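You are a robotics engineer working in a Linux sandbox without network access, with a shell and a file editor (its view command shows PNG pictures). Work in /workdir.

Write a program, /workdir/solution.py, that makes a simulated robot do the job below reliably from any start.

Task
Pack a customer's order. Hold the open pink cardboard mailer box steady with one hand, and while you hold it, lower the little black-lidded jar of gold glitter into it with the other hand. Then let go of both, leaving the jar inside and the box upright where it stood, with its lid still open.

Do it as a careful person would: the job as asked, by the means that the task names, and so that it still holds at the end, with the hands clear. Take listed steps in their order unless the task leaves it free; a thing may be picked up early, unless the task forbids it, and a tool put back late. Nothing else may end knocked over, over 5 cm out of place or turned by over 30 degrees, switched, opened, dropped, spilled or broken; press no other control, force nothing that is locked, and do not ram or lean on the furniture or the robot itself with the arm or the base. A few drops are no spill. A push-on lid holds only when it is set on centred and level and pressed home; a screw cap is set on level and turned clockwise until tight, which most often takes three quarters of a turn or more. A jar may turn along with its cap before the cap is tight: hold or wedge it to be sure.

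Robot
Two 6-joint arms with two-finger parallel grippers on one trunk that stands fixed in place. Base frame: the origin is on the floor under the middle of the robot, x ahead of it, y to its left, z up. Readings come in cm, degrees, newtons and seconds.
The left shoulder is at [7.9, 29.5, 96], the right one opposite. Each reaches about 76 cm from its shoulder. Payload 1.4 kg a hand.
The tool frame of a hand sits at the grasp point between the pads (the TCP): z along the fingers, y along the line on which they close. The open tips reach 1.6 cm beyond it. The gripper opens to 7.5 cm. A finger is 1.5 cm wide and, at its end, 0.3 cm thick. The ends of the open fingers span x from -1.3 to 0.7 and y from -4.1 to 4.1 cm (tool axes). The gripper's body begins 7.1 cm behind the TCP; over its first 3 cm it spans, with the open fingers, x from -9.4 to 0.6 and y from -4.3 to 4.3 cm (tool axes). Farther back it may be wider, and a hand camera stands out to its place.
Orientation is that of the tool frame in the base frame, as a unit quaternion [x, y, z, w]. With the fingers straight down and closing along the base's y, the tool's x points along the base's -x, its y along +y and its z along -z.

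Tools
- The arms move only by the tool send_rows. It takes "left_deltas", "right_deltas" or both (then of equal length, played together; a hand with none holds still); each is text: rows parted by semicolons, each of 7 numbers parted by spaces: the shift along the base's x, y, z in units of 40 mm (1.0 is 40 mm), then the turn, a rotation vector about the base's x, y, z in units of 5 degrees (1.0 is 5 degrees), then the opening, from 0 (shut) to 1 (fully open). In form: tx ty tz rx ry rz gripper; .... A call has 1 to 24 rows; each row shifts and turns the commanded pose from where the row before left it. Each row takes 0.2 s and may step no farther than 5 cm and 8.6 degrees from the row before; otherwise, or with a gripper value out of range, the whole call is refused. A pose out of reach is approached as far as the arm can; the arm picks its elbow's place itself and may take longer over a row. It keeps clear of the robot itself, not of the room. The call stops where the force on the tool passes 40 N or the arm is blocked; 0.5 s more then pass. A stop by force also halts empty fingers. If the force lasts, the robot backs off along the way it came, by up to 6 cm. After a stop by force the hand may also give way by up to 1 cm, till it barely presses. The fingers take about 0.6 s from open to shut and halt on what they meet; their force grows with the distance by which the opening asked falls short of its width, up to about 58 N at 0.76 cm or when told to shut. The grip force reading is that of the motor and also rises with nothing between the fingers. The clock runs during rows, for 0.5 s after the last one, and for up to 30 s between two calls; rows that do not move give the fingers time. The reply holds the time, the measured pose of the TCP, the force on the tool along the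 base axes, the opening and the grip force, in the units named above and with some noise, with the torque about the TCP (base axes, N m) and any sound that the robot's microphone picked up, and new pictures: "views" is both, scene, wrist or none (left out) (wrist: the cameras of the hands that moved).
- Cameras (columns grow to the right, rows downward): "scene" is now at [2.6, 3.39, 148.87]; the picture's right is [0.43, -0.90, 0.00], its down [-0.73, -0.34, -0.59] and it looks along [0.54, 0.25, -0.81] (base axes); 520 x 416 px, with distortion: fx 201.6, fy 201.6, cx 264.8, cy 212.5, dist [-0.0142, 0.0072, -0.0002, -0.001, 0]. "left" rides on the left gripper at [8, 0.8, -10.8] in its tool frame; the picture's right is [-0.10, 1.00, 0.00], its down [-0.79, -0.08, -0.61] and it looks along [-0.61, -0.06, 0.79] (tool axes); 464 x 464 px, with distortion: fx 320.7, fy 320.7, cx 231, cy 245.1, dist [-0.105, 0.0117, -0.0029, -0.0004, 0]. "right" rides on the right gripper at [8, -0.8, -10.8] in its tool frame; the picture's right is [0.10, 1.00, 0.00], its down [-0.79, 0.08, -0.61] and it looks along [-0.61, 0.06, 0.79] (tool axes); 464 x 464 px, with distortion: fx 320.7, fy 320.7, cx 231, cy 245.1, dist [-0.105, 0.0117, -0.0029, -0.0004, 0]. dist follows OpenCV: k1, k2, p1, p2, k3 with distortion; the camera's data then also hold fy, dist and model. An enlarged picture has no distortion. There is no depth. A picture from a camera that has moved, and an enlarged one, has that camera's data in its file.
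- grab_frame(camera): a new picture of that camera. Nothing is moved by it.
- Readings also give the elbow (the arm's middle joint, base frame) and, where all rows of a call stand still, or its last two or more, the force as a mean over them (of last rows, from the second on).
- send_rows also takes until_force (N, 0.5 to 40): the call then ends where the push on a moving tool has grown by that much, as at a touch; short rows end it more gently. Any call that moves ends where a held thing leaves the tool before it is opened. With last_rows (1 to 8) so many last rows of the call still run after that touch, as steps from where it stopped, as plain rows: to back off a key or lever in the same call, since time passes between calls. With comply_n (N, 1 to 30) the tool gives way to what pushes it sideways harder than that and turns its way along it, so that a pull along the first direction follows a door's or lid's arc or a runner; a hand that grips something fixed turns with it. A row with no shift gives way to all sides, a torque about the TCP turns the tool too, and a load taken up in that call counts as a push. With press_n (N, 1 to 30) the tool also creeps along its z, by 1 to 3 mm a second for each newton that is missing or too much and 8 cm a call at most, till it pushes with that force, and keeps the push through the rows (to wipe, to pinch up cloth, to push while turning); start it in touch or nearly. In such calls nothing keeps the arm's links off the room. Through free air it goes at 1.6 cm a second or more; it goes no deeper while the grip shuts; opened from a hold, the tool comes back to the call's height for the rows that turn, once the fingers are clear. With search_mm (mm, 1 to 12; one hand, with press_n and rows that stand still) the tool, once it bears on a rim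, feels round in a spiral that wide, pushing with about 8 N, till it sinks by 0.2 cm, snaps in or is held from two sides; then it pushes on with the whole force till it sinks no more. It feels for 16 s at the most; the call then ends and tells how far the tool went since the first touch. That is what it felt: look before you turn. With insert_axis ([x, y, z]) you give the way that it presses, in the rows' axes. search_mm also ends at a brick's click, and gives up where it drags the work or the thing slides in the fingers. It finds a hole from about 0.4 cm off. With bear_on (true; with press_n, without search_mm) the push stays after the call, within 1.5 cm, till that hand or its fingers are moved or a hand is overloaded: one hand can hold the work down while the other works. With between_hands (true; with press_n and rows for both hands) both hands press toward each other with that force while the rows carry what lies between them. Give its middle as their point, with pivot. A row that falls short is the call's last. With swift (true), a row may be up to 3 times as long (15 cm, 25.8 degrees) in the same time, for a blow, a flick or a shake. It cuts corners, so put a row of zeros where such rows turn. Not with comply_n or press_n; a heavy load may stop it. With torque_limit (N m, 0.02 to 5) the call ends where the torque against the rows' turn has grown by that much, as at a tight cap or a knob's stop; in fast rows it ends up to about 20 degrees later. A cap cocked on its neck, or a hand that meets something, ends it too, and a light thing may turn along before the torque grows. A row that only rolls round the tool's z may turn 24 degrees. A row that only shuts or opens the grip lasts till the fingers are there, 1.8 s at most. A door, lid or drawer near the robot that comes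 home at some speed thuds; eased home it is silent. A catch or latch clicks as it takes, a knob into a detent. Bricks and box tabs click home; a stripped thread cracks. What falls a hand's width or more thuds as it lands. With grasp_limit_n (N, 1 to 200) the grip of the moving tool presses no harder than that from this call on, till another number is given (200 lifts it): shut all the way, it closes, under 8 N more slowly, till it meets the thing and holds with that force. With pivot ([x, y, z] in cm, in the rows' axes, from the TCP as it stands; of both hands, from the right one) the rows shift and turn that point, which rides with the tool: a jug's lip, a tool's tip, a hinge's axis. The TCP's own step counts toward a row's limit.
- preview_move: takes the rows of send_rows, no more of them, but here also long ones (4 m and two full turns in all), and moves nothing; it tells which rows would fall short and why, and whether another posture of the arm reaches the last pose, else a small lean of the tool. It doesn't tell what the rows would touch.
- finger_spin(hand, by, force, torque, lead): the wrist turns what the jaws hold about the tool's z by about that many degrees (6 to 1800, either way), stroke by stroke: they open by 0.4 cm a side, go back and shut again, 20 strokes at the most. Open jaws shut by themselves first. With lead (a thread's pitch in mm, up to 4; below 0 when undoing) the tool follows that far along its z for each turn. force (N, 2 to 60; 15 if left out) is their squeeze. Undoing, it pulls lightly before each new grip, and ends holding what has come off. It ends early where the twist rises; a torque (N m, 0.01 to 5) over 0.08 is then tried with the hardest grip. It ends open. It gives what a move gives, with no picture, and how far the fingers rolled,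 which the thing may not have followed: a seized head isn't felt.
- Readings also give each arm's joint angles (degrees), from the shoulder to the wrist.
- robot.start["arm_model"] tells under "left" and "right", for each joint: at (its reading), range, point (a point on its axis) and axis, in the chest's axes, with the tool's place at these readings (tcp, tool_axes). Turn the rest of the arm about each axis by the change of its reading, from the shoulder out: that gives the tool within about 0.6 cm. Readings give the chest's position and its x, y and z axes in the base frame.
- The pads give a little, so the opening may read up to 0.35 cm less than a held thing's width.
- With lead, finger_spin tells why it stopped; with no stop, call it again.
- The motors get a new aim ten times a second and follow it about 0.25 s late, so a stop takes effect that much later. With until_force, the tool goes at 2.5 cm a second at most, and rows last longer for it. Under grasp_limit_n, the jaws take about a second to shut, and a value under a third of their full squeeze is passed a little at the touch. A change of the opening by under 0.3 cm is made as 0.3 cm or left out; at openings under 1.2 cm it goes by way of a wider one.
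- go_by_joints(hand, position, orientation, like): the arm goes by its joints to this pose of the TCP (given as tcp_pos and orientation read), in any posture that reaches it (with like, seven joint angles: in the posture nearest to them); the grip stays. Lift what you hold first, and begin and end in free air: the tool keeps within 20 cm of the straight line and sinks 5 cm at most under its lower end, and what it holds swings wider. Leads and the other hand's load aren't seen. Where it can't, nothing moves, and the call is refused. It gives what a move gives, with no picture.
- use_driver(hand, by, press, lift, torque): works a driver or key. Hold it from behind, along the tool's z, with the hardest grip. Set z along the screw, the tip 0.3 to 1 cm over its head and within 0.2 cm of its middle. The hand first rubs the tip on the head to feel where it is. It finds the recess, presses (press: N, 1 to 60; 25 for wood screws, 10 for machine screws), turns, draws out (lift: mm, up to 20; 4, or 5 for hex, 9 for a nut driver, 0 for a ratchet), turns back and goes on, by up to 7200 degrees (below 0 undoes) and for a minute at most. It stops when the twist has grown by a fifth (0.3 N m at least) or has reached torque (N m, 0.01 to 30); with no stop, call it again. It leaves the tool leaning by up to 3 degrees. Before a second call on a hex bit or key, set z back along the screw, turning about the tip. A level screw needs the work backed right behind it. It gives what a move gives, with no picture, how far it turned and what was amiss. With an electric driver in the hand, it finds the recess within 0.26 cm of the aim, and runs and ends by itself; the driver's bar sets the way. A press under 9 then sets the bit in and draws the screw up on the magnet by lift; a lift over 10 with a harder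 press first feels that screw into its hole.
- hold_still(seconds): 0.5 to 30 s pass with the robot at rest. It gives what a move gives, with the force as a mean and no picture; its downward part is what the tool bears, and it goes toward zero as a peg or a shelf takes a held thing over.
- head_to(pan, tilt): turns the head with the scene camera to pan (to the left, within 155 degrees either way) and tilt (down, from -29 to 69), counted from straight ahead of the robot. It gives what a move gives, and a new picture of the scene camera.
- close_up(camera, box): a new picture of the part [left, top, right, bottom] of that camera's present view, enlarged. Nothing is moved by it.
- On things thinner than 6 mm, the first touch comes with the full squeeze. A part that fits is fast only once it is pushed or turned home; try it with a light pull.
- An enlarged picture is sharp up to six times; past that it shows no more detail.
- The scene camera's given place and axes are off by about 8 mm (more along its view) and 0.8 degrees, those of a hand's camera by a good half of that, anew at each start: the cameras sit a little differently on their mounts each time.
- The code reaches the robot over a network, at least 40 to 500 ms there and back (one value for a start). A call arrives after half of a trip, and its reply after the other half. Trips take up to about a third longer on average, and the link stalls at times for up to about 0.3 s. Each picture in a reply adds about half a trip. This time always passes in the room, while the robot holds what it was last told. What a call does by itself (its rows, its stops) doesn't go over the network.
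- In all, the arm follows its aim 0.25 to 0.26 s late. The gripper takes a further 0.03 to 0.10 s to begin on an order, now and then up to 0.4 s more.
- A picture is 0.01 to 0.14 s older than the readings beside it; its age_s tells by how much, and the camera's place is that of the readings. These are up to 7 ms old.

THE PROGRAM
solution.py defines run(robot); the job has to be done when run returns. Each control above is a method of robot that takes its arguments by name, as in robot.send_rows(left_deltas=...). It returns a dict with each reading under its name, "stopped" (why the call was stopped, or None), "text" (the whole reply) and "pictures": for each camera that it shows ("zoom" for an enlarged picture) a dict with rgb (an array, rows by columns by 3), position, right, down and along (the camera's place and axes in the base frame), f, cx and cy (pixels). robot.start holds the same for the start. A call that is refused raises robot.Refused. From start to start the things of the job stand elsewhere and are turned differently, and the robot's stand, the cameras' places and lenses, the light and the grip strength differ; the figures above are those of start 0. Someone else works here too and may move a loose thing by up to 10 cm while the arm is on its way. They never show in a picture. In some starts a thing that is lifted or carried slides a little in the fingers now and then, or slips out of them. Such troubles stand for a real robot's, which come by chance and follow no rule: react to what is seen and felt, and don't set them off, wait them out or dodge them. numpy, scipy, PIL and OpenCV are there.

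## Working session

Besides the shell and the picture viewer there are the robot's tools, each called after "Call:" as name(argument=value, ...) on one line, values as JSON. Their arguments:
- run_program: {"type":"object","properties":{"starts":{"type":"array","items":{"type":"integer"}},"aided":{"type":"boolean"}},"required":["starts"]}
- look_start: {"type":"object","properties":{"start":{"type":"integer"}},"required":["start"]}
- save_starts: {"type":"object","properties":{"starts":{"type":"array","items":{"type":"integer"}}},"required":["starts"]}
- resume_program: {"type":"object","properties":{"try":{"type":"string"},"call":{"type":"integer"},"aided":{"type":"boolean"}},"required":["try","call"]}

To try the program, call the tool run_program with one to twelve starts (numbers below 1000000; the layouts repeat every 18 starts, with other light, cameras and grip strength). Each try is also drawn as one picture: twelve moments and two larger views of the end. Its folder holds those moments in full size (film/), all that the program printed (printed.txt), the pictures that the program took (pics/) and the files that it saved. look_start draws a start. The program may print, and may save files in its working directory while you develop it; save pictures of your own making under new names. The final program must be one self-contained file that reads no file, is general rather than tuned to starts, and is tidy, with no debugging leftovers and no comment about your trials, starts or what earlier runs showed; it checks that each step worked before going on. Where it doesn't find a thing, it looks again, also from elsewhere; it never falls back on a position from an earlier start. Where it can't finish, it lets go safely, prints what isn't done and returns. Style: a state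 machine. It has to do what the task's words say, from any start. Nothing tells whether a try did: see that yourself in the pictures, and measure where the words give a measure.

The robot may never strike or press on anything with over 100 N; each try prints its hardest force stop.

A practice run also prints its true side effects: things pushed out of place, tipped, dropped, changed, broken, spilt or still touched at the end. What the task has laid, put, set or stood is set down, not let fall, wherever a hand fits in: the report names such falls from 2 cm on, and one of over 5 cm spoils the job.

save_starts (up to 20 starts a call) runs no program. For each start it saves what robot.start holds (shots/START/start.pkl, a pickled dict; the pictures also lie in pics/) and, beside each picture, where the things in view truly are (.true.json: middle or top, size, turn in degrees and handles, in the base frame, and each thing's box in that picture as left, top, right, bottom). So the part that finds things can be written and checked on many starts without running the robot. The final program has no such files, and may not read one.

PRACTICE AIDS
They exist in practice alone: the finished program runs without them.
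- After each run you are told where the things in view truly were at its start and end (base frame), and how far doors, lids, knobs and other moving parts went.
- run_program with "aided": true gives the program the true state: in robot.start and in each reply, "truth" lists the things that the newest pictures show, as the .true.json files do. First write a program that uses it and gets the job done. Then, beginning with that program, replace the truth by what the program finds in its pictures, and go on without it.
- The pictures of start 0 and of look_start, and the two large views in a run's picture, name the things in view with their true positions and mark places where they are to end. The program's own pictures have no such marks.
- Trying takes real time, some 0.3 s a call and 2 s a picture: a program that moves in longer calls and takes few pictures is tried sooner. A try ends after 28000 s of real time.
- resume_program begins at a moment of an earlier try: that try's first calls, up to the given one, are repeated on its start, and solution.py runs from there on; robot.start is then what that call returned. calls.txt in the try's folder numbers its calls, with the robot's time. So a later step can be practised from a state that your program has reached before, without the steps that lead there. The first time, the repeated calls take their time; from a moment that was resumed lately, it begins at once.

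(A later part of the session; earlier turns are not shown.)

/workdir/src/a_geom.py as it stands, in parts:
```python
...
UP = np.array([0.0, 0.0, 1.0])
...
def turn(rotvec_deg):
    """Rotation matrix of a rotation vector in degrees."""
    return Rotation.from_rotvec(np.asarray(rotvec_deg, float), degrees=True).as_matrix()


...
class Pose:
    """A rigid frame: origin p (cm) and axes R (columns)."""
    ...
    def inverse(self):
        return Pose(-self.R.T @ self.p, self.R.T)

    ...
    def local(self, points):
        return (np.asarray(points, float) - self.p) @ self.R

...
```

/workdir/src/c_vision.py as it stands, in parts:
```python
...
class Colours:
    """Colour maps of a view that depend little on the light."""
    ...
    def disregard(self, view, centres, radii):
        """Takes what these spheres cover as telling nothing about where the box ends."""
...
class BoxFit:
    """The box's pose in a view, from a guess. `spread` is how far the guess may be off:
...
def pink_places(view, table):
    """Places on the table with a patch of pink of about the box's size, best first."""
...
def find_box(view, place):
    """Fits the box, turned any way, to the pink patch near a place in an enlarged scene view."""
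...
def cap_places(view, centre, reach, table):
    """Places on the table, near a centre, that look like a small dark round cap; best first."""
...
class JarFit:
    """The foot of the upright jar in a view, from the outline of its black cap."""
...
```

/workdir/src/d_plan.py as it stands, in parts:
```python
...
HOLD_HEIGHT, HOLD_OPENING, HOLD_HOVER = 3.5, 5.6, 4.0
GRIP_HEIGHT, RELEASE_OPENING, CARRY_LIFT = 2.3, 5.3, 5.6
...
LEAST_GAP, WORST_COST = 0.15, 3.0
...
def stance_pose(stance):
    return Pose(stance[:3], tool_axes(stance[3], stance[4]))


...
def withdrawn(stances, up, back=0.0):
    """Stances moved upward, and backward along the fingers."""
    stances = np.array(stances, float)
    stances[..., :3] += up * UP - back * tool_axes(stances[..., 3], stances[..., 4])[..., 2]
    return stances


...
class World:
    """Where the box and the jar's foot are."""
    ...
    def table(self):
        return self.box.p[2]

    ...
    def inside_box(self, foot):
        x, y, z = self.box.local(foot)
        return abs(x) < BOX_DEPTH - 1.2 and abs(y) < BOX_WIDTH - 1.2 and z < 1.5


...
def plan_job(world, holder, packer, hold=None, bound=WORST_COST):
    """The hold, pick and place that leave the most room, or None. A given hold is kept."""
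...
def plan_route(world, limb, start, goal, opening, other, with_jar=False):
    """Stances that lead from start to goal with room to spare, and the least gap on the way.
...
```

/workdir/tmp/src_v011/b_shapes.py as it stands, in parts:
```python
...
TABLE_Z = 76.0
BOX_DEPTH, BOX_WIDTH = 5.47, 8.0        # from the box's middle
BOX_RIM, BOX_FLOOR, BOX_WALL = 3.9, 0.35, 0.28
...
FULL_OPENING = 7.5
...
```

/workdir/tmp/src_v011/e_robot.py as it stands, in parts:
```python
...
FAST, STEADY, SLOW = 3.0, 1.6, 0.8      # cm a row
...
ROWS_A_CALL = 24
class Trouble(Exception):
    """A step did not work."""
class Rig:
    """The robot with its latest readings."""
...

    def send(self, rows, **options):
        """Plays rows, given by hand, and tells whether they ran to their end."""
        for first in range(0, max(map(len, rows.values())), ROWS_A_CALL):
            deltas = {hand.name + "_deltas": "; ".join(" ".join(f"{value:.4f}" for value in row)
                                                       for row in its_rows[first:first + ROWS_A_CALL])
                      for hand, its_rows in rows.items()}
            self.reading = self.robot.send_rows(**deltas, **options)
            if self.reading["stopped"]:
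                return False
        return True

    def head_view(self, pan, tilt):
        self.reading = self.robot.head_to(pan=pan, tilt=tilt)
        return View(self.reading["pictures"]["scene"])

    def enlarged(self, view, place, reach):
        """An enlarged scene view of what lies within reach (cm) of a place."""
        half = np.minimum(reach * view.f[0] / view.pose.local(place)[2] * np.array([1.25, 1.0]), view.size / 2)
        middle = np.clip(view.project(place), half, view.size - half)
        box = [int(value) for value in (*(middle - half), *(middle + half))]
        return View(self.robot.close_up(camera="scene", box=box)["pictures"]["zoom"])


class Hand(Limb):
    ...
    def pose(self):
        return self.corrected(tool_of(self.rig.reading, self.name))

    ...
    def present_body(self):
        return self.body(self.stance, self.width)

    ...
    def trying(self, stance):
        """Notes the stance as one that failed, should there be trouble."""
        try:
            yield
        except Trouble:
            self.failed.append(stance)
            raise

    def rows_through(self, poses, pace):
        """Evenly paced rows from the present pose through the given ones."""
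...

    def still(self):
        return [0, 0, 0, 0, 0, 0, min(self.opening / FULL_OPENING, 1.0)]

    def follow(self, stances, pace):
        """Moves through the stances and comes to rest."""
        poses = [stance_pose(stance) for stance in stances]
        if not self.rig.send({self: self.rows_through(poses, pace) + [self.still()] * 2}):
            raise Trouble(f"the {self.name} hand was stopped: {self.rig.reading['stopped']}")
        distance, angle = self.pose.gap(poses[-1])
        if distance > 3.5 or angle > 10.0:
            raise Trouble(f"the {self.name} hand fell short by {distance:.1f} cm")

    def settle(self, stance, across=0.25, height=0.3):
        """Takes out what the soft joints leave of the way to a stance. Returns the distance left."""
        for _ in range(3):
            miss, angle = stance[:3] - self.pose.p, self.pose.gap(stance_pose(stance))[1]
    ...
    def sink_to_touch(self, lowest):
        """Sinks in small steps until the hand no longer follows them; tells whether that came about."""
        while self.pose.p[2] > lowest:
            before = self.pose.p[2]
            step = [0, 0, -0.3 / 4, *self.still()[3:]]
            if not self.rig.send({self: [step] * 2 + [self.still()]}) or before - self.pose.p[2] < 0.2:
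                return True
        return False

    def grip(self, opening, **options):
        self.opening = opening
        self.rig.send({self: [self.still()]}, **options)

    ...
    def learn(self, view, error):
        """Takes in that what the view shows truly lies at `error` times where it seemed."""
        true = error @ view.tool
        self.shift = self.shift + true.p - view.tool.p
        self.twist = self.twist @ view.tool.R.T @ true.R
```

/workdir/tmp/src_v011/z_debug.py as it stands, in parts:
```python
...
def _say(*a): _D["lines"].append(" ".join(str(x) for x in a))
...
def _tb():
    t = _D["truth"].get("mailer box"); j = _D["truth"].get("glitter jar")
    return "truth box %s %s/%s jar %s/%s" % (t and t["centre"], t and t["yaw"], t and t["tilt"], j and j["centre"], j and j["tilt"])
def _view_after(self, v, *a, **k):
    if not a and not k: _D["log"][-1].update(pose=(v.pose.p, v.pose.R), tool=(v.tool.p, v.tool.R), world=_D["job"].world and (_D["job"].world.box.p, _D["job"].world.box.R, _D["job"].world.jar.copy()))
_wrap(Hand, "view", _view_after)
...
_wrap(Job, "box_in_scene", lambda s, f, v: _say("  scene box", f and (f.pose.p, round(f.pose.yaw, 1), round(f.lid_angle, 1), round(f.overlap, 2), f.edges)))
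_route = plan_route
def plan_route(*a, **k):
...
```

```bash
cd /workdir && python3 - <<'E'
def sub(path, a, b):
    s=open(path).read(); assert s.count(a)==1,(path,a,s.count(a)); open(path,'w').write(s.replace(a,b))
sub('src/e_robot.py','''    def follow(self, stances, pace):
        """Moves through the stances and comes to rest."""
        poses = [stance_pose(stance) for stance in stances]
        if not self.rig.send({self: self.rows_through(poses, pace) + [self.still()] * 2}):
            raise Trouble(f"the {self.name} hand was stopped: {self.rig.reading['stopped']}")
        distance, angle = self.pose.gap(poses[-1])
        if distance > 3.5 or angle > 10.0:
            raise Trouble(f"the {self.name} hand fell short by {distance:.1f} cm")
''','''    def follow(self, stances, pace):
        """Moves through the stances and comes to rest; tells whether that is near the last one."""
        poses = [stance_pose(stance) for stance in stances]
        if not self.send(self.rows_through(poses, pace) + [self.still()] * 2):
            raise Trouble(f"the {self.name} hand was stopped: {self.rig.reading['stopped']}")
        distance, angle = self.pose.gap(poses[-1])
        return distance < 3.5 and angle < 10.0
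''')
sub('src/e_robot.py','''    def send(self, rows, **options):
        """Plays rows, given by hand, and tells whether they ran to their end."""
        for first in range(0, max(map(len, rows.values())), ROWS_A_CALL):
            deltas = {hand.name + "_deltas": "; ".join(" ".join(f"{value:.4f}" for value in row)
                                                       for row in its_rows[first:first + ROWS_A_CALL])
                      for hand, its_rows in rows.items()}
            self.reading = self.robot.send_rows(**deltas, **options)
            if self.reading["stopped"]:
                return False
        return True

''','')
sub('src/e_robot.py','''    def still(self):
        return [0, 0, 0, 0, 0, 0, min(self.opening / FULL_OPENING, 1.0)]
''','''    def still(self):
        return [0, 0, 0, 0, 0, 0, min(self.opening / FULL_OPENING, 1.0)]

    def rows_down(self, depth, count):
        return [[0, 0, -depth / count / 4, *self.still()[3:]]] * count + [self.still()]

    def send(self, rows, **options):
        """Plays rows, as far as the arm reaches; tells whether nothing stopped them."""
        for first in range(0, len(rows), ROWS_A_CALL):
            text = "; ".join(" ".join(f"{value:.4f}" for value in row) for row in rows[first:first + ROWS_A_CALL])
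            self.rig.reading = self.rig.robot.send_rows(**{self.name + "_deltas": text}, **options)
            if self.rig.reading["stopped"] or "out of reach" in self.rig.reading["text"]:
                break
        return not self.rig.reading["stopped"]
''')
sub('src/e_robot.py','''            step = [0, 0, -0.3 / 4, *self.still()[3:]]
            if not self.rig.send({self: [step] * 2 + [self.still()]}) or before - self.pose.p[2] < 0.2:''','''            if not self.send(self.rows_down(0.6, 2)) or before - self.pose.p[2] < 0.2:''')
sub('src/e_robot.py','self.rig.send({self: [self.still()]}, **options)','self.send([self.still()], **options)')
E
cat > src/f_job.py <<'E'


# ---------------------------------------------------------------- the job

PARKS = ({"left": (26, 44, 100, 20, 10), "right": (26, -44, 100, -20, 10)},
         {"left": (14, 56, 102, 60, 10), "right": (14, -56, 102, -60, 10)})
HEAD_TURNS = ((0, 55), (-45, 55), (45, 55))
BOX_GRIP_FORCE, JAR_TOUCH_FORCE, JAR_GRIP_FORCE = 10, 7.5, 20
TROUBLES_ALLOWED = 3


class State(Enum):
    SURVEY = auto()
    PLAN_ALL = auto()
    HOLD_BOX = auto()
    SIGHT_BOX = auto()
    PLAN_PACKING = auto()
    PICK_JAR = auto()
    CARRY_JAR = auto()
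    LOWER_JAR = auto()
    RELEASE_JAR = auto()
    RELEASE_BOX = auto()
    CHECK = auto()
    RECOVER = auto()
    GIVE_UP = auto()
    END = auto()


class Job:
    def __init__(self, robot):
        self.rig = Rig(robot)
        self.holder, self.packer = self.rig.left, self.rig.right
        self.world = self.box_stood = self.plan = self.picked_at = self.grip_view = None
        self.jar_slid, self.jar_set_down, self.troubles = 0.0, False, 0

    def run(self):
        state = State.SURVEY
        while state is not State.END:
            try:
                state = getattr(self, state.name.lower())()
            except (Trouble, self.rig.robot.Refused) as trouble:
                print(f"{state.name}: {trouble}")
                self.troubles += 1
                state = State.RECOVER if self.troubles <= TROUBLES_ALLOWED + 1 else State.GIVE_UP

    # ------------------------------------------------------------ states

    def survey(self):
        self.look_over()
        self.box_stood = self.world.box
        return State.PLAN_ALL

    def plan_all(self):
        self.plan = None
        for holder, packer in ((self.rig.left, self.rig.right), (self.rig.right, self.rig.left)):
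            plan = plan_job(self.world, holder, packer, bound=self.plan.cost - 0.2 if self.plan else WORST_COST)
            if plan:
                self.plan, self.holder, self.packer = plan, holder, packer
        if not self.plan:
            raise Trouble("there is no room for both hands at the box")
        return State.HOLD_BOX

    def hold_box(self):
        """Comes down on the box's wall, guided by the hand's camera, and pinches it."""
        hand, hold = self.holder, self.plan.hold
        hover = withdrawn(hold, HOLD_HOVER)
        hand.opening = HOLD_OPENING
        self.travel(hand, self.viewpoint(hand, hold, hold[:3]))
        self.sight(hand, 2.3 if self.troubles else 1.5)
        with hand.trying(hold):
            hand.follow([hover], STEADY)
            self.sight(hand, 0.6)
            hand.settle(hover, height=0.8)
            hand.follow([hold], SLOW)
            self.sight(hand, 0.3)
            if hand.settle(hold) > 0.8:
                raise Trouble("the fingers did not get down to the box")
            hand.grip(0, grasp_limit_n=BOX_GRIP_FORCE)
            self.check_hold()
        return State.SIGHT_BOX

    def sight_box(self):
        """Lets the packing hand learn from the box where it truly is."""
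        hand = self.packer
        hand.opening = FULL_OPENING
        with hand.trying(self.plan.place):
            self.travel(hand, self.viewpoint(hand, withdrawn(self.plan.place, 2), self.world.box.p + 2 * UP))
            self.sight(hand, 2.3)
        return State.PLAN_PACKING

    def plan_packing(self):
        plan = plan_job(self.world, self.holder, self.packer, self.holder.stance)
        if not plan:
            self.holder.failed.append(self.plan.hold)
            raise Trouble("the jar can't be packed with the box held this way")
        self.plan = plan
        return State.PICK_JAR

    def pick_jar(self):
        """Comes down on the jar, guided by the hand's camera, and grips it."""
        hand, pick = self.packer, self.plan.pick.copy()
        hand.opening = FULL_OPENING
        with hand.trying(pick):
            self.travel(hand, self.viewpoint(hand, pick, pick[:3]))
        for _ in range(2):
            self.spot_jar()
            if np.linalg.norm(self.world.jar[:2] - self.plan.pick[:2]) > 2.5:
                return State.PLAN_PACKING
            pick[:2] = self.world.jar[:2]
            hand.settle(withdrawn(pick, 4), height=0.8)
        with hand.trying(pick):
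            hand.follow([pick], SLOW)
            if hand.settle(pick) > 0.8:
                raise Trouble("the fingers did not get down to the jar")
            hand.grip(0, grasp_limit_n=JAR_TOUCH_FORCE)
            hand.grip(0, grasp_limit_n=JAR_GRIP_FORCE)
            self.picked_at, self.grip_view, self.jar_slid = hand.stance, hand.view(), 0.0
            if not self.holds_jar():
                raise Trouble("the jar is not between the fingers")
        return State.CARRY_JAR

    def carry_jar(self):
        self.lift_jar()
        self.check_jar_seated()
        with self.packer.trying(self.plan.place):
            self.carry_to(self.plan.place)
        self.check_jar_seated()
        return State.LOWER_JAR

    def lower_jar(self):
        """Lowers the jar to the box's floor, with the box still held."""
        hand, place = self.packer, self.plan.place
        self.check_hold()
        with hand.trying(place):
            self.sight(hand, 0.6)
            hand.settle(withdrawn(place, CARRY_LIFT - BOX_FLOOR + self.jar_slid), height=0.8)
            hand.follow([withdrawn(place, 2.5)], SLOW)
            self.sight(hand, 0.3)
            self.set_down(place, BOX_FLOOR)
        self.jar_set_down = True
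        return State.RELEASE_JAR

    def release_jar(self):
        hand = self.packer
        self.world.jar = np.r_[hand.pose.p[:2], self.world.table + BOX_FLOOR]
        self.let_jar_go()
        self.back_off(hand)
        return State.RELEASE_BOX

    def release_box(self):
        self.holder.grip(HOLD_OPENING)
        self.back_off(self.holder)
        return State.CHECK

    def check(self):
        """Looks at the result with the hands clear."""
        self.look_over()
        if not self.world.inside_box(self.world.jar):
            self.jar_set_down = False
            raise Trouble("the jar is not in the box")
        distance, angle = self.box_stood.gap(self.world.box)
        if distance > 3.0 or angle > 15.0:
            print(f"Not done: the jar is packed, but the box has moved by {distance:.1f} cm and {angle:.0f} degrees.")
        elif self.world.lid_angle < 95.0:
            print("Not done: the jar is packed, but the lid is no longer wide open.")
        else:
            print("Done: the jar is in the box, which stands open where it stood.")
        return State.END

    def recover(self):
        """Puts the jar back if it is in hand, lets go of the box and begins again."""
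        if self.holds_jar():
            with suppress(Trouble):
                self.lift_jar()
                self.carry_to(self.picked_at)
                self.set_down(self.picked_at, 0.0)
        self.let_go()
        if self.troubles > TROUBLES_ALLOWED:
            return State.GIVE_UP
        return State.CHECK if self.jar_set_down else State.SURVEY

    def give_up(self):
        with suppress(Trouble, self.rig.robot.Refused):
            self.let_go()
            self.park(PARKS[0])
        print("Not done: the jar was set down in the box, but that could not be checked."
              if self.jar_set_down else "Not done: the jar is not packed.")
        return State.END

    # ------------------------------------------------------------ looking

    def look_over(self):
        """Finds the box and the jar with the head's camera, and failing that the jar with the hands' cameras."""
        box = None
        for park in PARKS:
            self.park(park)
            for pan, tilt in HEAD_TURNS:
                view = self.rig.head_view(pan, tilt)
                if not box and (box := self.box_in_scene(view)):
                    self.take_in(box)
                if box and self.jar_in_scene(view):
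                    return
            if box and self.jar_from_above():
                return self.park(PARKS[0])
        raise Trouble("the jar is not to be seen" if box else "the box is not to be seen")

    def take_in(self, box):
        first = self.world is None
        self.world = World(Pose(box.pose.p, turn([0, 0, box.pose.yaw])), box.lid_angle, None)
        if first:
            for hand in (self.holder, self.packer):
                self.locate(hand, hand.view(self.rig.robot.start["pictures"][hand.name]), 1.5)

    def box_in_scene(self, view):
        for place in pink_places(view, TABLE_Z)[:3]:
            fit = find_box(self.rig.enlarged(view, place, 17), place)
            if fit and fit.good:
                return fit
        return None

    def note_jar(self, fit):
        if fit.good:
            self.world.jar = np.r_[fit.foot[:2], self.world.floor_at(fit.foot)]
        return fit.good

    def jar_in_scene(self, view):
        box = self.world.box
        if self.jar_set_down:
            near = self.rig.enlarged(view, box.p + 2 * UP, 12)
            if any(self.note_jar(JarFit(near, place, 0.1)) for place in cap_places(near, box.p, 8, box.p[2] + BOX_FLOOR)[:3]):
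                return True
        return any(self.note_jar(JarFit(self.rig.enlarged(view, place + 2 * UP, 12), place, 0.1))
                   for place in cap_places(view, box.p, 45, box.p[2])[:6])

    def jar_from_above(self):
        """Searches in and around the box with the hands' cameras."""
        for offset in ((0, 0), (8, -20), (8, 20), (20, 0)):
            target = self.world.box.p + [*offset, 0]
            hand = self.rig.left if target[1] > 0 else self.rig.right
            heading = np.degrees(np.arctan2(*(target - hand.arm.base)[1::-1]))
            self.park(PARKS[0], [self.other(hand)])
            with suppress(Trouble):
                self.travel(hand, self.viewpoint(hand, np.r_[target + 12 * UP, heading, 5], target))
            view = hand.view()
            self.locate(hand, view, 1.5)
            if any(self.note_jar(JarFit(view, place, 0.5)) for place in cap_places(view, target, 22, self.world.table)[:5]):
                return True
        return False

    def fit_box(self, hand, view, doubt):
        """The box in a hand's view, given by how many cm the hand's place is in doubt."""
        colours = Colours(view)
        other = self.other(hand).present_body()
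        colours.disregard(view, other.centres[0], other.radii + 0.7)
        if hand is self.packer and self.holds_jar():
            colours.disregard(view, [view.tool.p - 0.8 * UP], [3.3])
        return BoxFit(view, colours, self.world.box, self.world.lid_angle, view.tool.p,
                      [doubt] * 3 + [2.7 * doubt] * 3 + [0.5])

    def locate(self, hand, view, doubt):
        """Learns where a hand is from its view of the box, if that is seen about where it should be."""
        fit = self.fit_box(hand, view, doubt)
        error = self.world.box @ fit.pose.inverse()
        distance, angle = view.tool.gap(error @ view.tool)
        if not fit.good or distance > 1.0 + 1.5 * doubt or angle > 3.0 + 4.0 * doubt:
            return False
        hand.learn(view, error)
        return True

    def sight(self, hand, doubt):
        if not self.locate(hand, hand.view(), doubt):
            raise Trouble("the box is not where it was")

    def spot_jar(self):
        """Finds the jar anew with the packing hand's camera."""
        view, jar = self.packer.view(), self.world.jar
        for place in [jar, *cap_places(view, jar, 14, jar[2])[:4]]:
            fit = JarFit(view, place, 0.5)
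            if self.note_jar(fit):
                self.packer.shift[2] += self.world.jar[2] - fit.foot[2]
                return
        raise Trouble("the jar is not where it was")

    def check_hold(self):
        """Sees that the box's wall is between the holding fingers, and where the box now is."""
        view = self.holder.view()
        fit = self.fit_box(self.holder, view, 0.6)
        x, y, z = np.abs(fit.pose.local(view.tool.p))
        at_wall = abs(min(BOX_DEPTH - x, BOX_WIDTH - y)) < 1.2 and z < BOX_RIM + 0.8
        if not (fit.good and at_wall and 0.1 < self.holder.width < 2.6):
            raise Trouble("the box is not between the fingers")
        self.world.box = Pose([*fit.pose.p[:2], self.world.table], turn([0, 0, fit.pose.yaw]))

    def holds_jar(self):
        return self.packer.opening == 0 and 3.0 < self.packer.width < 4.8

    def check_jar_seated(self):
        """Sees that the jar still sits in the fingers about as it was gripped."""
        if not self.holds_jar():
            raise Trouble("the jar has slipped out of the fingers")
        drift = jar_drift(self.grip_view, self.packer.view(), self.grip_view.tool.p - GRIP_HEIGHT * UP)
        if drift:
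            self.jar_slid = float(np.clip(drift[1], 0.0, 2.0))
        if not drift or drift[0] > 1.0:
            raise Trouble("the jar has slid in the fingers")

    # ------------------------------------------------------------ moving

    def other(self, hand):
        return self.packer if hand is self.holder else self.holder

    def travel(self, hand, goal, with_jar=False):
        """Takes a free way to a stance, and another from wherever the arm could not go on."""
        for _ in range(3):
            route, gap = plan_route(self.world, hand, hand.stance, np.array(goal, float), max(hand.opening, hand.width),
                                    self.other(hand).present_body(), with_jar)
            if gap < -0.3:
                break
            if hand.follow(route, STEADY if with_jar else FAST):
                return
        raise Trouble(f"the {hand.name} hand has no free way")

    def viewpoint(self, hand, stance, target):
        return viewpoint(self.world, hand, stance, target, hand.opening, self.other(hand).present_body())

    def at_carrying_height(self, stance):
        """The stance above another at which the jar is just clear of the box's rim."""
        return np.r_[stance[:2], self.picked_at[2] + CARRY_LIFT + self.jar_slid, stance[3:]]

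    def lift_jar(self):
        self.packer.follow([self.at_carrying_height(self.packer.stance)], STEADY)

    def carry_to(self, stance):
        self.travel(self.packer, self.at_carrying_height(stance), with_jar=True)

    def set_down(self, stance, floor):
        """Lowers the jar until it stands on a floor that lies so high above the table."""
        hand, height = self.packer, self.picked_at[2] + floor + self.jar_slid
        hand.follow([np.r_[stance[:2], height + 0.6, stance[3:]]], SLOW)
        if not hand.sink_to_touch(height - 1.5) or hand.pose.p[2] > height + 2.0:
            raise Trouble("the jar did not come to stand")
        if not self.holds_jar():
            raise Trouble("the jar has slipped out of the fingers")

    def let_jar_go(self):
        """Opens the fingers round the standing jar and raises them a little to see that it stays.
        A jar that comes along is set down again and the fingers are stroked down its side."""
        hand = self.packer
        hand.grip(RELEASE_OPENING)
        stance = hand.stance
        for stroke in (2.0, 2.5, 3.0, 3.0):
            before = hand.view()
            hand.settle(withdrawn(hand.stance, 1.3), across=0.6, height=0.4)
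            drift = jar_drift(before, hand.view(), before.tool.p - GRIP_HEIGHT * UP)
            if not drift or drift[0] > 0.35:
                return
            hand.follow([stance], SLOW)
            hand.sink_to_touch(stance[2] - 1.0)
            hand.send(hand.rows_down(stroke, 6))
        raise Trouble("the jar clings to a finger")

    def back_off(self, hand):
        """Draws a hand straight up from the table, and back to where it has room."""
        stance = hand.stance
        if stance[2] - self.world.table < 10:
            hand.follow([withdrawn(stance, max(self.world.table + 8 - stance[2], 0))], SLOW)
            self.travel(hand, self.viewpoint(hand, stance, stance[:3]))

    def let_go(self):
        """Sets down whatever is still in hand, opens both hands and draws them back."""
        if self.holds_jar():
            self.packer.sink_to_touch(self.world.table)
            self.let_jar_go()
        for hand in (self.packer, self.holder):
            if hand.opening == 0:
                hand.grip(max(RELEASE_OPENING, hand.width + 1.2))
            if self.world:
                self.back_off(hand)

    def park(self, park, hands=None):
        for hand in hands or (self.packer, self.holder):
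            goal = np.array(park[hand.name], float)
            if hand.pose.gap(stance_pose(goal))[0] > 3:
                hand.opening = FULL_OPENING
                if self.world:
                    self.travel(hand, goal)
                else:
                    hand.follow([goal], FAST)


def run(robot):
    Job(robot).run()
E
python3 - <<'E'
def sub(path, a, b):
    s=open(path).read(); assert s.count(a)==1,(path,a,s.count(a)); open(path,'w').write(s.replace(a,b))
sub('/workdir/src/d_plan.py','''        return abs(x) < BOX_DEPTH - 1.2 and abs(y) < BOX_WIDTH - 1.2 and z < 1.5
''','''        return abs(x) < BOX_DEPTH and abs(y) < BOX_WIDTH and z < 2.0

    def floor_at(self, foot):
        return self.table + BOX_FLOOR * self.inside_box(foot)
''')
sub('/workdir/src/z_debug.py','''_D["job"].world.jar.copy()))''','''_D["job"].world.jar))''')
sub('/workdir/src/z_debug.py','''_route = plan_route''','''_drift = jar_drift
def jar_drift(*a):
    r = _drift(*a); _say("  drift", r and np.array(r), _tb()); return r
_route = plan_route''')
E
./build.sh debug
```

```text
1365 solution.py
```

Call:
run_program(starts=[29,102,103,105,108,110,111,112], aided=true)

```text
start 29: the program ran to its end; ended at 93 s after 56 calls; force stops 0; side effects: none; picture: runs/019_start29/film.png
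truly, at the start (base frame, cm): mailer box middle [48.1, 16.4, 78.0], turned -140.0 degrees; glitter jar middle [54.0, -3.0, 77.6], turned -90.0 degrees; mailer lid middle [54.3, 21.6, 85.9], turned to 115.0 degrees (shut 0.0, open 115.0); lid middle [54.0, -3.0, 79.1], turned -90.0 degrees
truly, at the end (base frame, cm): mailer box middle [48.0, 17.6, 78.0], turned -132.0 degrees; glitter jar middle [50.3, 16.1, 78.0], turned -88.0 degrees; mailer lid middle [53.4, 23.6, 85.9], turned to 114.8 degrees (shut 0.0, open 115.0); lid middle [50.3, 16.1, 79.5], turned -88.0 degrees
truly, parts that move: mailer lid turns from 0 (shut) to 115 (open) degrees: 115 at the start, 114.8 to 115 on the way, 114.8 at the end; kitchen scale tare button slides from 0 (shut) to 2 (open) mm: -0 at the start, -0 to -0 on the way, -0 at the end; blue pouch zip turns from 0 (shut) to 70 (open) degrees: -0 at the start, -0 to -0 on the way, -0 at the end
Done: the jar is in the box, which stands open where it stood.

start 102: the program ran to its end; ended at 178 s after 102 calls; force stops 0; side effects: none; picture: runs/019_start102/film.png
truly, at the start (base frame, cm): mailer box middle [37.4, 3.3, 78.0], turned 6.0 degrees; glitter jar middle [49.0, -8.0, 77.6], turned -90.0 degrees; mailer lid middle [29.4, 2.5, 85.9], turned to 115.0 degrees (shut 0.0, open 115.0); lid middle [49.0, -8.0, 79.1], turned -90.0 degrees; kitchen scale tare button middle [62.4, 10.5, 77.9], slid to -0.0 (shut 0.0, open 0.2)
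truly, at the end (base frame, cm): mailer box middle [37.4, 3.3, 78.0], turned 7.0 degrees; glitter jar middle [38.1, -1.6, 78.0], turned -81.0 degrees; mailer lid middle [29.4, 2.2, 85.9], turned to 115.0 degrees (shut 0.0, open 115.0)
truly, parts that move: mailer lid turns from 0 (shut) to 115 (open) degrees: 115 at the start, 115 to 115 on the way, 115 at the end; kitchen scale tare button slides from 0 (shut) to 2 (open) mm: -0 at the start, -0 to -0 on the way, -0 at the end; blue pouch zip turns from 0 (shut) to 70 (open) degrees: -0 at the start, -0 to -0 on the way, -0 at the end
CARRY_JAR: the jar has slid in the fingers
Done: the jar is in the box, which stands open where it stood.

start 103: the program ran to its end; ended at 112 s after 59 calls; force stops 0; side effects: none; picture: runs/019_start103/film.png
truly, at the start (base frame, cm): mailer box middle [45.6, 18.0, 78.0], turned 171.0 degrees; glitter jar middle [49.0, -8.0, 77.6], turned -90.0 degrees; mailer lid middle [53.6, 16.7, 85.9], turned to 115.0 degrees (shut 0.0, open 115.0); lid middle [49.0, -8.0, 79.1], turned -90.0 degrees; kitchen scale tare button middle [62.4, 10.5, 77.9], slid to -0.0 (shut 0.0, open 0.2); kitchen scale middle [71.0, 16.0, 76.9], turned -90.0 degrees
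truly, at the end (base frame, cm): mailer box middle [45.7, 17.9, 78.0], turned 172.0 degrees; glitter jar middle [45.3, 14.8, 78.0], turned -91.0 degrees; lid middle [45.3, 14.8, 79.5], turned -91.0 degrees; mailer lid middle [53.7, 16.7, 85.9], turned to 115.0 degrees (shut 0.0, open 115.0)
truly, parts that move: mailer lid turns from 0 (shut) to 115 (open) degrees: 115 at the start, 115 to 115 on the way, 115 at the end; kitchen scale tare button slides from 0 (shut) to 2 (open) mm: -0 at the start, -0 to -0 on the way, -0 at the end; blue pouch zip turns from 0 (shut) to 70 (open) degrees: -0 at the start, -0 to -0 on the way, -0 at the end
Done: the jar is in the box, which stands open where it stood.

start 105: the program ran to its end; ended at 121 s after 63 calls; force stops 0; side effects: none; picture: runs/019_start105/film.png
truly, at the start (base frame, cm): mailer box middle [47.5, 8.5, 78.0], turned -100.0 degrees; glitter jar middle [49.0, -8.0, 77.6], turned -90.0 degrees; mailer lid middle [48.9, 16.5, 85.9], turned to 115.0 degrees (shut 0.0, open 115.0); lid middle [49.0, -8.0, 79.1], turned -90.0 degrees; kitchen scale tare button middle [62.4, 10.5, 77.9], slid to -0.0 (shut 0.0, open 0.2)
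truly, at the end (base frame, cm): mailer box middle [47.5, 8.6, 78.0], turned -99.0 degrees; glitter jar middle [51.5, 10.3, 78.0], turned -132.0 degrees; mailer lid middle [48.8, 16.5, 85.9], turned to 114.6 degrees (shut 0.0, open 115.0)
truly, parts that move: mailer lid turns from 0 (shut) to 115 (open) degrees: 115 at the start, 114.6 to 115 on the way, 114.6 at the end; kitchen scale tare button slides from 0 (shut) to 2 (open) mm: -0 at the start, -0 to -0 on the way, -0 at the end; blue pouch zip turns from 0 (shut) to 70 (open) degrees: -0 at the start, -0 to -0 on the way, -0 at the end
Done: the jar is in the box, which stands open where it stood.

start 108: the program ran to its end; ended at 86 s after 54 calls; force stops 0; side effects: none; picture: runs/019_start108/film.png
truly, at the start (base frame, cm): mailer box middle [38.0, 14.9, 78.0], turned -172.0 degrees; glitter jar middle [49.0, -8.0, 77.6], turned -90.0 degrees; mailer lid middle [46.0, 16.0, 85.9], turned to 115.0 degrees (shut 0.0, open 115.0); lid middle [49.0, -8.0, 79.1], turned -90.0 degrees
truly, at the end (base frame, cm): mailer box middle [37.9, 15.2, 78.0], turned -173.0 degrees; glitter jar middle [38.4, 12.0, 78.0], turned -86.0 degrees; mailer lid middle [45.9, 16.2, 85.9], turned to 115.0 degrees (shut 0.0, open 115.0); lid middle [38.4, 12.0, 79.5], turned -86.0 degrees
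truly, parts that move: mailer lid turns from 0 (shut) to 115 (open) degrees: 115 at the start, 115 to 115 on the way, 115 at the end; blue pouch zip turns from 0 (shut) to 70 (open) degrees: -0 at the start, -0 to -0 on the way, -0 at the end; kitchen scale tare button slides from 0 (shut) to 2 (open) mm: -0 at the start, -0 to -0 on the way, -0 at the end
Done: the jar is in the box, which stands open where it stood.

start 110: the program ran to its end; ended at 96 s after 53 calls; force stops 0; side effects: none; picture: runs/019_start110/film.png
truly, at the start (base frame, cm): mailer box middle [42.2, 13.4, 78.0], turned -113.0 degrees; glitter jar middle [49.0, -8.0, 77.6], turned -90.0 degrees; mailer lid middle [45.3, 20.8, 85.9], turned to 115.0 degrees (shut 0.0, open 115.0); lid middle [49.0, -8.0, 79.1], turned -90.0 degrees; kitchen scale tare button middle [62.4, 10.5, 77.9], slid to -0.0 (shut 0.0, open 0.2)
truly, at the end (base frame, cm): mailer box middle [41.9, 13.4, 78.0], turned -113.0 degrees; glitter jar middle [44.8, 13.6, 78.0], turned -90.0 degrees; mailer lid middle [45.0, 20.9, 85.9], turned to 115.0 degrees (shut 0.0, open 115.0); lid middle [44.8, 13.6, 79.5], turned -90.0 degrees
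truly, parts that move: mailer lid turns from 0 (shut) to 115 (open) degrees: 115 at the start, 115 to 115 on the way, 115 at the end; kitchen scale tare button slides from 0 (shut) to 2 (open) mm: -0 at the start, -0 to -0 on the way, -0 at the end; blue pouch zip turns from 0 (shut) to 70 (open) degrees: -0 at the start, -0 to -0 on the way, -0 at the end
Done: the jar is in the box, which stands open where it stood.

start 111: the program ran to its end; ended at 112 s after 58 calls; force stops 0; side effects: none; picture: runs/019_start111/film.png
truly, at the start (base frame, cm): mailer box middle [50.6, 14.1, 78.0], turned -56.0 degrees; glitter jar middle [59.0, -13.0, 77.6], turned -90.0 degrees; mailer lid middle [46.0, 20.8, 85.9], turned to 115.0 degrees (shut 0.0, open 115.0); lid middle [59.0, -13.0, 79.1], turned -90.0 degrees
truly, at the end (base frame, cm): mailer box middle [50.5, 14.6, 78.0], turned -59.0 degrees; glitter jar middle [47.1, 12.7, 78.0], turned -92.0 degrees; mailer lid middle [46.3, 21.5, 85.9], turned to 114.6 degrees (shut 0.0, open 115.0); lid middle [47.1, 12.7, 79.5], turned -92.0 degrees
truly, parts that move: mailer lid turns from 0 (shut) to 115 (open) degrees: 115 at the start, 114.4 to 115 on the way, 114.6 at the end; kitchen scale tare button slides from 0 (shut) to 2 (open) mm: -0 at the start, -0 to -0 on the way, -0 at the end; blue pouch zip turns from 0 (shut) to 70 (open) degrees: -0 at the start, -0 to -0 on the way, -0 at the end
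Done: the jar is in the box, which stands open where it stood.

start 112: the program ran to its end; ended at 91 s after 54 calls; force stops 0; side effects: none; picture: runs/019_start112/film.png
truly, at the start (base frame, cm): mailer box middle [44.6, 13.9, 78.0], turned 21.0 degrees; glitter jar middle [54.0, -8.0, 77.6], turned -90.0 degrees; mailer lid middle [37.0, 11.0, 85.9], turned to 115.0 degrees (shut 0.0, open 115.0); lid middle [54.0, -8.0, 79.1], turned -90.0 degrees; kitchen scale tare button middle [67.4, 10.5, 77.9], slid to -0.0 (shut 0.0, open 0.2)
truly, at the end (base frame, cm): mailer box middle [44.6, 14.0, 78.0], turned 21.0 degrees; glitter jar middle [46.1, 10.7, 78.0], turned -70.0 degrees; mailer lid middle [37.1, 11.1, 85.9], turned to 115.0 degrees (shut 0.0, open 115.0); lid middle [46.1, 10.7, 79.5], turned -70.0 degrees
truly, parts that move: mailer lid turns from 0 (shut) to 115 (open) degrees: 115 at the start, 115 to 115 on the way, 115 at the end; kitchen scale tare button slides from 0 (shut) to 2 (open) mm: -0 at the start, -0 to -0 on the way, -0 at the end; blue pouch zip turns from 0 (shut) to 70 (open) degrees: -0 at the start, -0 to -0 on the way, -0 at the end
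Done: the jar is in the box, which stands open where it stood.
```

```bash
cd /workdir && sed -n '/^PLAN_ALL/,$p' runs/019_start29/trace.txt | sed 's/bias.*cam.* at/at/' | cut -c1-200 | head -80
```

```text
PLAN_ALL 7s truth box [48.1, 16.4, 78.0] -140.0/0 jar [54.0, -3.0, 77.6]/0
  plan 0.92 left hold [ 5.04 -7.07  3.5 ] [ 77.68 -10.  ] pick [52.48 -2.68 78.44 40.   40.  ] place [-1.    2.6   2.65] [40. 40.]
HOLD_BOX 7s truth box [48.1, 16.4, 78.0] -140.0/0 jar [54.0, -3.0, 77.6]/0
  route gap 5.0 to [ 38.37  20.23  95.5   77.68 -10.  ]
  #6 18.6s l n=12 d=[ 14.32 -23.67  -4.57] r=[-16.6  10.4  53.6]  -> [39.97 20.54 95.54] w=5.60 g=0 F=[-4.  0. -1.] 
  fit l True ov 0.99 ed 168 db 0.21 d [ 0.17  0.6  -0.09] [ 1.9 -1.5 -0.1] at [ 3.   -8.71 19.4 ]
  #8 21.4s l n=10 d=[ -0.48  -2.5  -11.94] r=[-2.7  1.7  0.5]  -> [40.03 18.09 83.94] w=5.60 g=0 F=[0. 2. 1.] 
  fit l True ov 0.99 ed 90 db 0.21 d [ 0.03 -0.22  0.12] [ 0.6 -0.4  0.4] at [ 4.7  -6.65  7.92]
  #10 22.7s l n=3 d=[-0.56  0.18 -0.45] r=[-0.6  1.6 -0.4]  -> [39.59 18.06 83.51] w=5.60 g=0 F=[-1. -1.  2.] 
  #11 24.9s l n=8 d=[-0.12  0.21 -4.02] r=[ 0.1  0.2 -0.6]  -> [39.42 18.15 79.45] w=5.60 g=0 F=[-0.  0.  2.] 
  fit l True ov 0.99 ed 62 db 0.24 d [-0.02 -0.17 -0.17] [ 0.4  0.2 -0. ] at [ 5.23 -6.96  3.25]
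  #13 26.2s l n=3 d=[0.06 0.29 0.21] r=[-0.5 -0.8 -0.2]  -> [39.43 18.5  79.42] w=5.60 g=0 F=[0. 0. 0.] 
  #14 29.9s l n=1 d=[0. 0. 0.] r=[0. 0. 0.] {'grasp_limit_n': 10} -> [39.24 18.51 79.34] w=2.13 g=9 F=[-0.  0.  1.] 
  fit l True ov 0.95 ed 10 db 0.57 d [-0.07 -0.48 -0.24] [-0.   0.1 -1. ] at [ 5.52 -7.02  2.88]
SIGHT_BOX 30s truth box [48.0, 17.6, 78.0] -132.0/0 jar [54.0, -3.0, 77.6]/0
  route gap 1.1 to [47.82 13.73 87.09 55.   40.  ]
  #16 36.2s r n=24 d=[ 22.7   58.   -13.06] r=[ -5.4 -36.   70.2]  -> [48.92 14.   87.62] w=7.50 g=0 F=[-11. -10.  -2.] 
  #17 37.1s r n=2 d=[0. 0. 0.] r=[0. 0. 0.]  -> [48.95 14.04 87.64] w=7.50 g=0 F=[-7. -5. -1.] 
  fit r True ov 0.99 ed 65 db 0.12 d [-0.56 -0.72 -0.73] [ 0.2  1.2 -6. ] at [ 2.16  4.   10.78]
PLAN_PACKING 37s truth box [48.0, 17.6, 78.0] -132.0/0 jar [54.0, -3.0, 77.6]/0
  plan 0.69 left hold [ 5.53 -6.96  3.19] [ 77.06 -10.26] pick [52.48 -2.68 78.44 70.   45.  ] place [0.   2.6  2.65] [70. 45.]
PICK_JAR 37s truth box [48.0, 17.6, 78.0] -132.0/0 jar [54.0, -3.0, 77.6]/0
  route gap 1.5 to [51.75 -4.67 84.56 70.   45.  ]
  #19 41.6s r n=11 d=[  4.1  -17.64  -2.41] r=[ 2.2 -4.9 21. ]  -> [52.8  -3.53 83.86] w=7.50 g=0 F=[ 5.  2. -1.] 
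  jar True [52.46 -4.17 75.71] from [52.48 -2.68 76.14] sh 0.98 dk 1.10 g 0.56 db 0.15
  #21 43.3s r n=4 d=[ 0.96  0.43 -1.18] r=[ 1.3 -1.2 -0.2]  -> [53.84 -3.06 83.99] w=7.50 g=0 F=[-4. -2.  1.] 
  #22 44.7s r n=4 d=[-0.08 -0.04 -1.31] r=[-0.2  1.6  0. ]  -> [53.6  -3.05 82.31] w=7.50 g=0 F=[-4. -1.  0.] 
  jar True [52.37 -4.05 76.09] from [52.46 -4.17 76.14] sh 0.67 dk 0.81 g 0.49 db 0.15
  #24 47.0s r n=7 d=[ 0.07  0.07 -3.68] r=[-0.1 -0.1 -0.2]  -> [54.02 -2.9  79.06] w=7.50 g=0 F=[-0.  0.  2.] 
  #25 48.2s r n=3 d=[-0.35 -0.08 -0.43] r=[-0.1  0.3 -0.1]  -> [53.68 -3.01 78.51] w=7.50 g=0 F=[-1. -1.  2.] 
  #26 51.9s r n=1 d=[0. 0. 0.] r=[0. 0. 0.] {'grasp_limit_n': 7.5} -> [53.69 -3.05 78.49] w=4.06 g=6 F=[-3. -1.  2.] 
  #27 53.1s r n=1 d=[0. 0. 0.] r=[0. 0. 0.] {'grasp_limit_n': 20} -> [53.69 -3.04 78.5 ] w=4.02 g=19 F=[-4. -2.  2.] 
CARRY_JAR 53s truth box [48.0, 17.6, 78.0] -132.0/0 jar [54.1, -3.0, 77.6]/0
  #29 55.0s r n=6 d=[0.  0.  5.6] r=[-0.1 -0.3  0. ]  -> [53.08 -3.3  82.3 ] w=4.02 g=19 F=[ 0.  1. -3.] 
  drift [0. 0.] truth box [48.0, 17.6, 78.0] -132.0/0 jar [53.5, -3.3, 81.3]/2
  route gap 1.2 to [48.31 15.33 83.91 70.   45.  ]
  #31 60.0s r n=16 d=[-3.47 19.7   1.8 ] r=[ 0.3 -1.8  0.1]  -> [50.05 16.41 85.69] w=4.02 g=19 F=[-5. -5.  0.] 
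  drift [0. 0.] truth box [48.0, 17.6, 78.0] -132.0/0 jar [50.8, 16.0, 84.3]/2
LOWER_JAR 60s truth box [48.0, 17.6, 78.0] -132.0/0 jar [50.8, 16.0, 84.3]/2
  fit l True ov 0.96 ed 11 db 0.58 d [-0.06 -0.07  0.01] [-0.1 -0.  -0.8] at [ 5.58 -7.    3.15]
  fit r True ov 0.99 ed 81 db 0.12 d [ 0.41  0.02 -0.65] [ 0.9 -0.8  0.8] at [-0.32  3.34  8.61]
  #35 61.7s r n=4 d=[-0.85 -0.03 -0.81] r=[-1.8  2.4 -0.8]  -> [49.22 16.38 85.05] w=4.02 g=18 F=[-4. -4.  1.] 
  #36 63.5s r n=6 d=[-0.02  0.   -2.92] r=[-0.2  0.1 -0.1]  -> [49.18 16.36 82.22] w=4.02 g=19 F=[-0. -0.  1.] 
  fit r True ov 0.96 ed 85 db 0.07 d [0.09 0.1  0.04] [-0.2  0.4  0. ] at [0.19 2.78 5.21]
  #38 65.2s r n=5 d=[-0.07 -0.08 -2.16] r=[ 0.8 -0.6  0.1]  -> [49.13 16.33 80.07] w=4.02 g=19 F=[1. 1. 2.] 
  #39 66.4s r n=3 d=[ 0.   0.  -0.6] r=[0. 0. 0.]  -> [49.17 16.39 79.61] w=4.02 g=19 F=[4. 3. 1.] 
  #40 67.6s r n=3 d=[ 0.   0.  -0.6] r=[0. 0. 0.]  -> [49.41 16.61 79.44] w=4.02 g=19 F=[2. 1. 3.] 
RELEASE_JAR 68s truth box [48.0, 17.6, 78.0] -132.0/0 jar [50.2, 16.2, 78.0]/1
  #41 68.5s r n=1 d=[0. 0. 0.] r=[0. 0. 0.]  -> [49.37 16.65 79.34] w=5.31 g=0 F=[-0. -1.  2.] 
  #43 70.0s r n=4 d=[0.  0.  1.3] r=[0.1 0.4 0. ]  -> [49.17 16.25 79.23] w=5.31 g=0 F=[ 8.  8. -2.] 
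  #44 71.4s r n=4 d=[0.2  0.4  1.41] r=[ 0.9 -0.5  0.2]  -> [49.07 16.39 79.75] w=5.31 g=0 F=[-2. -1. -1.] 
  #45 72.8s r n=4 d=[0.3  0.26 0.89] r=[ 1.  -0.8 -0. ]  -> [49.27 16.7  80.48] w=5.31 g=0 F=[ 5.  4. -2.] 
  drift [3.06 2.04] truth box [48.0, 17.6, 78.0] -132.0/0 jar [50.3, 16.1, 78.0]/0
  #47 75.0s r n=8 d=[0.   0.   4.45] r=[-0.1 -0.4  0. ]  -> [49.37 16.78 84.64] w=5.31 g=0 F=[ 0.  0. -2.] 
  route gap 1.9 to [47.87  8.53 89.03 85.19 53.59]
  #48 78.4s r n=10 d=[-0.71 -7.3   5.18] r=[ 6.9 -4.  14.9]  -> [48.69  9.65 91.8 ] w=5.31 g=0 F=[-6. -3. -1.] 
RELEASE_BOX 78s truth box [48.0, 17.6, 78.0] -132.0/0 jar [50.3, 16.2, 78.0]/0
  #49 79.4s l n=1 d=[0. 0. 0.] r=[0. 0. 0.]  -> [39.29 18.53 79.36] w=5.62 g=0 F=[-0.  1.  1.] 
  #50 81.8s l n=9 d=[0.  0.  4.8] r=[-0.1 -0.5  0. ]  -> [39.13 18.55 83.7 ] w=5.62 g=0 F=[ 1.  0. -1.] 
  route gap 2.7 to [ 38.21  20.36  95.19  77.06 -10.26]
  #51 83.6s l n=6 d=[ 0.52  1.54 11.52] r=[-0.1 -0.3 -0. ]  -> [39.62 20.   94.97] w=5.62 g=0 F=[-1. -0. -2.] 
CHECK 84s truth box [48.0, 17.6, 78.0] -132.0/0 jar [50.3, 16.1, 78.0]/0
  route gap 4.4 to [ 26. -44. 100. -20.  10.]
  #52 88.5s r n=22 d=[-21.9  -52.7    8.98] r=[ -20.9   33.7 -105. ]  -> [ 26.58 -42.94 100.29] w=7.50 g=0 F=[-2.  1. -2.] 
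  route gap 4.1 to [ 26.  44. 100.  20.  10.]
  #53 91.5s l n=12 d=[-12.2   23.74   5.01] r=[ 14.5 -13.5 -57.2]  -> [ 27.56  43.81 100.6 ] w=7.50 g=0 F=[4. 1. 2.] 
  scene box (array([46.4 , 17.86, 76.13]), np.float64(-131.1), np.float64(115.4), np.float64(0.99), 181)
  jar True [48.67 16.36 76.49] from [48.9  16.36 76.48] sh 1.00 dk 1.11 g 0.29 db 0.13
END 92s truth box [48.0, 17.6, 78.0] -132.0/0 jar [50.3, 16.1, 78.0]/0
```

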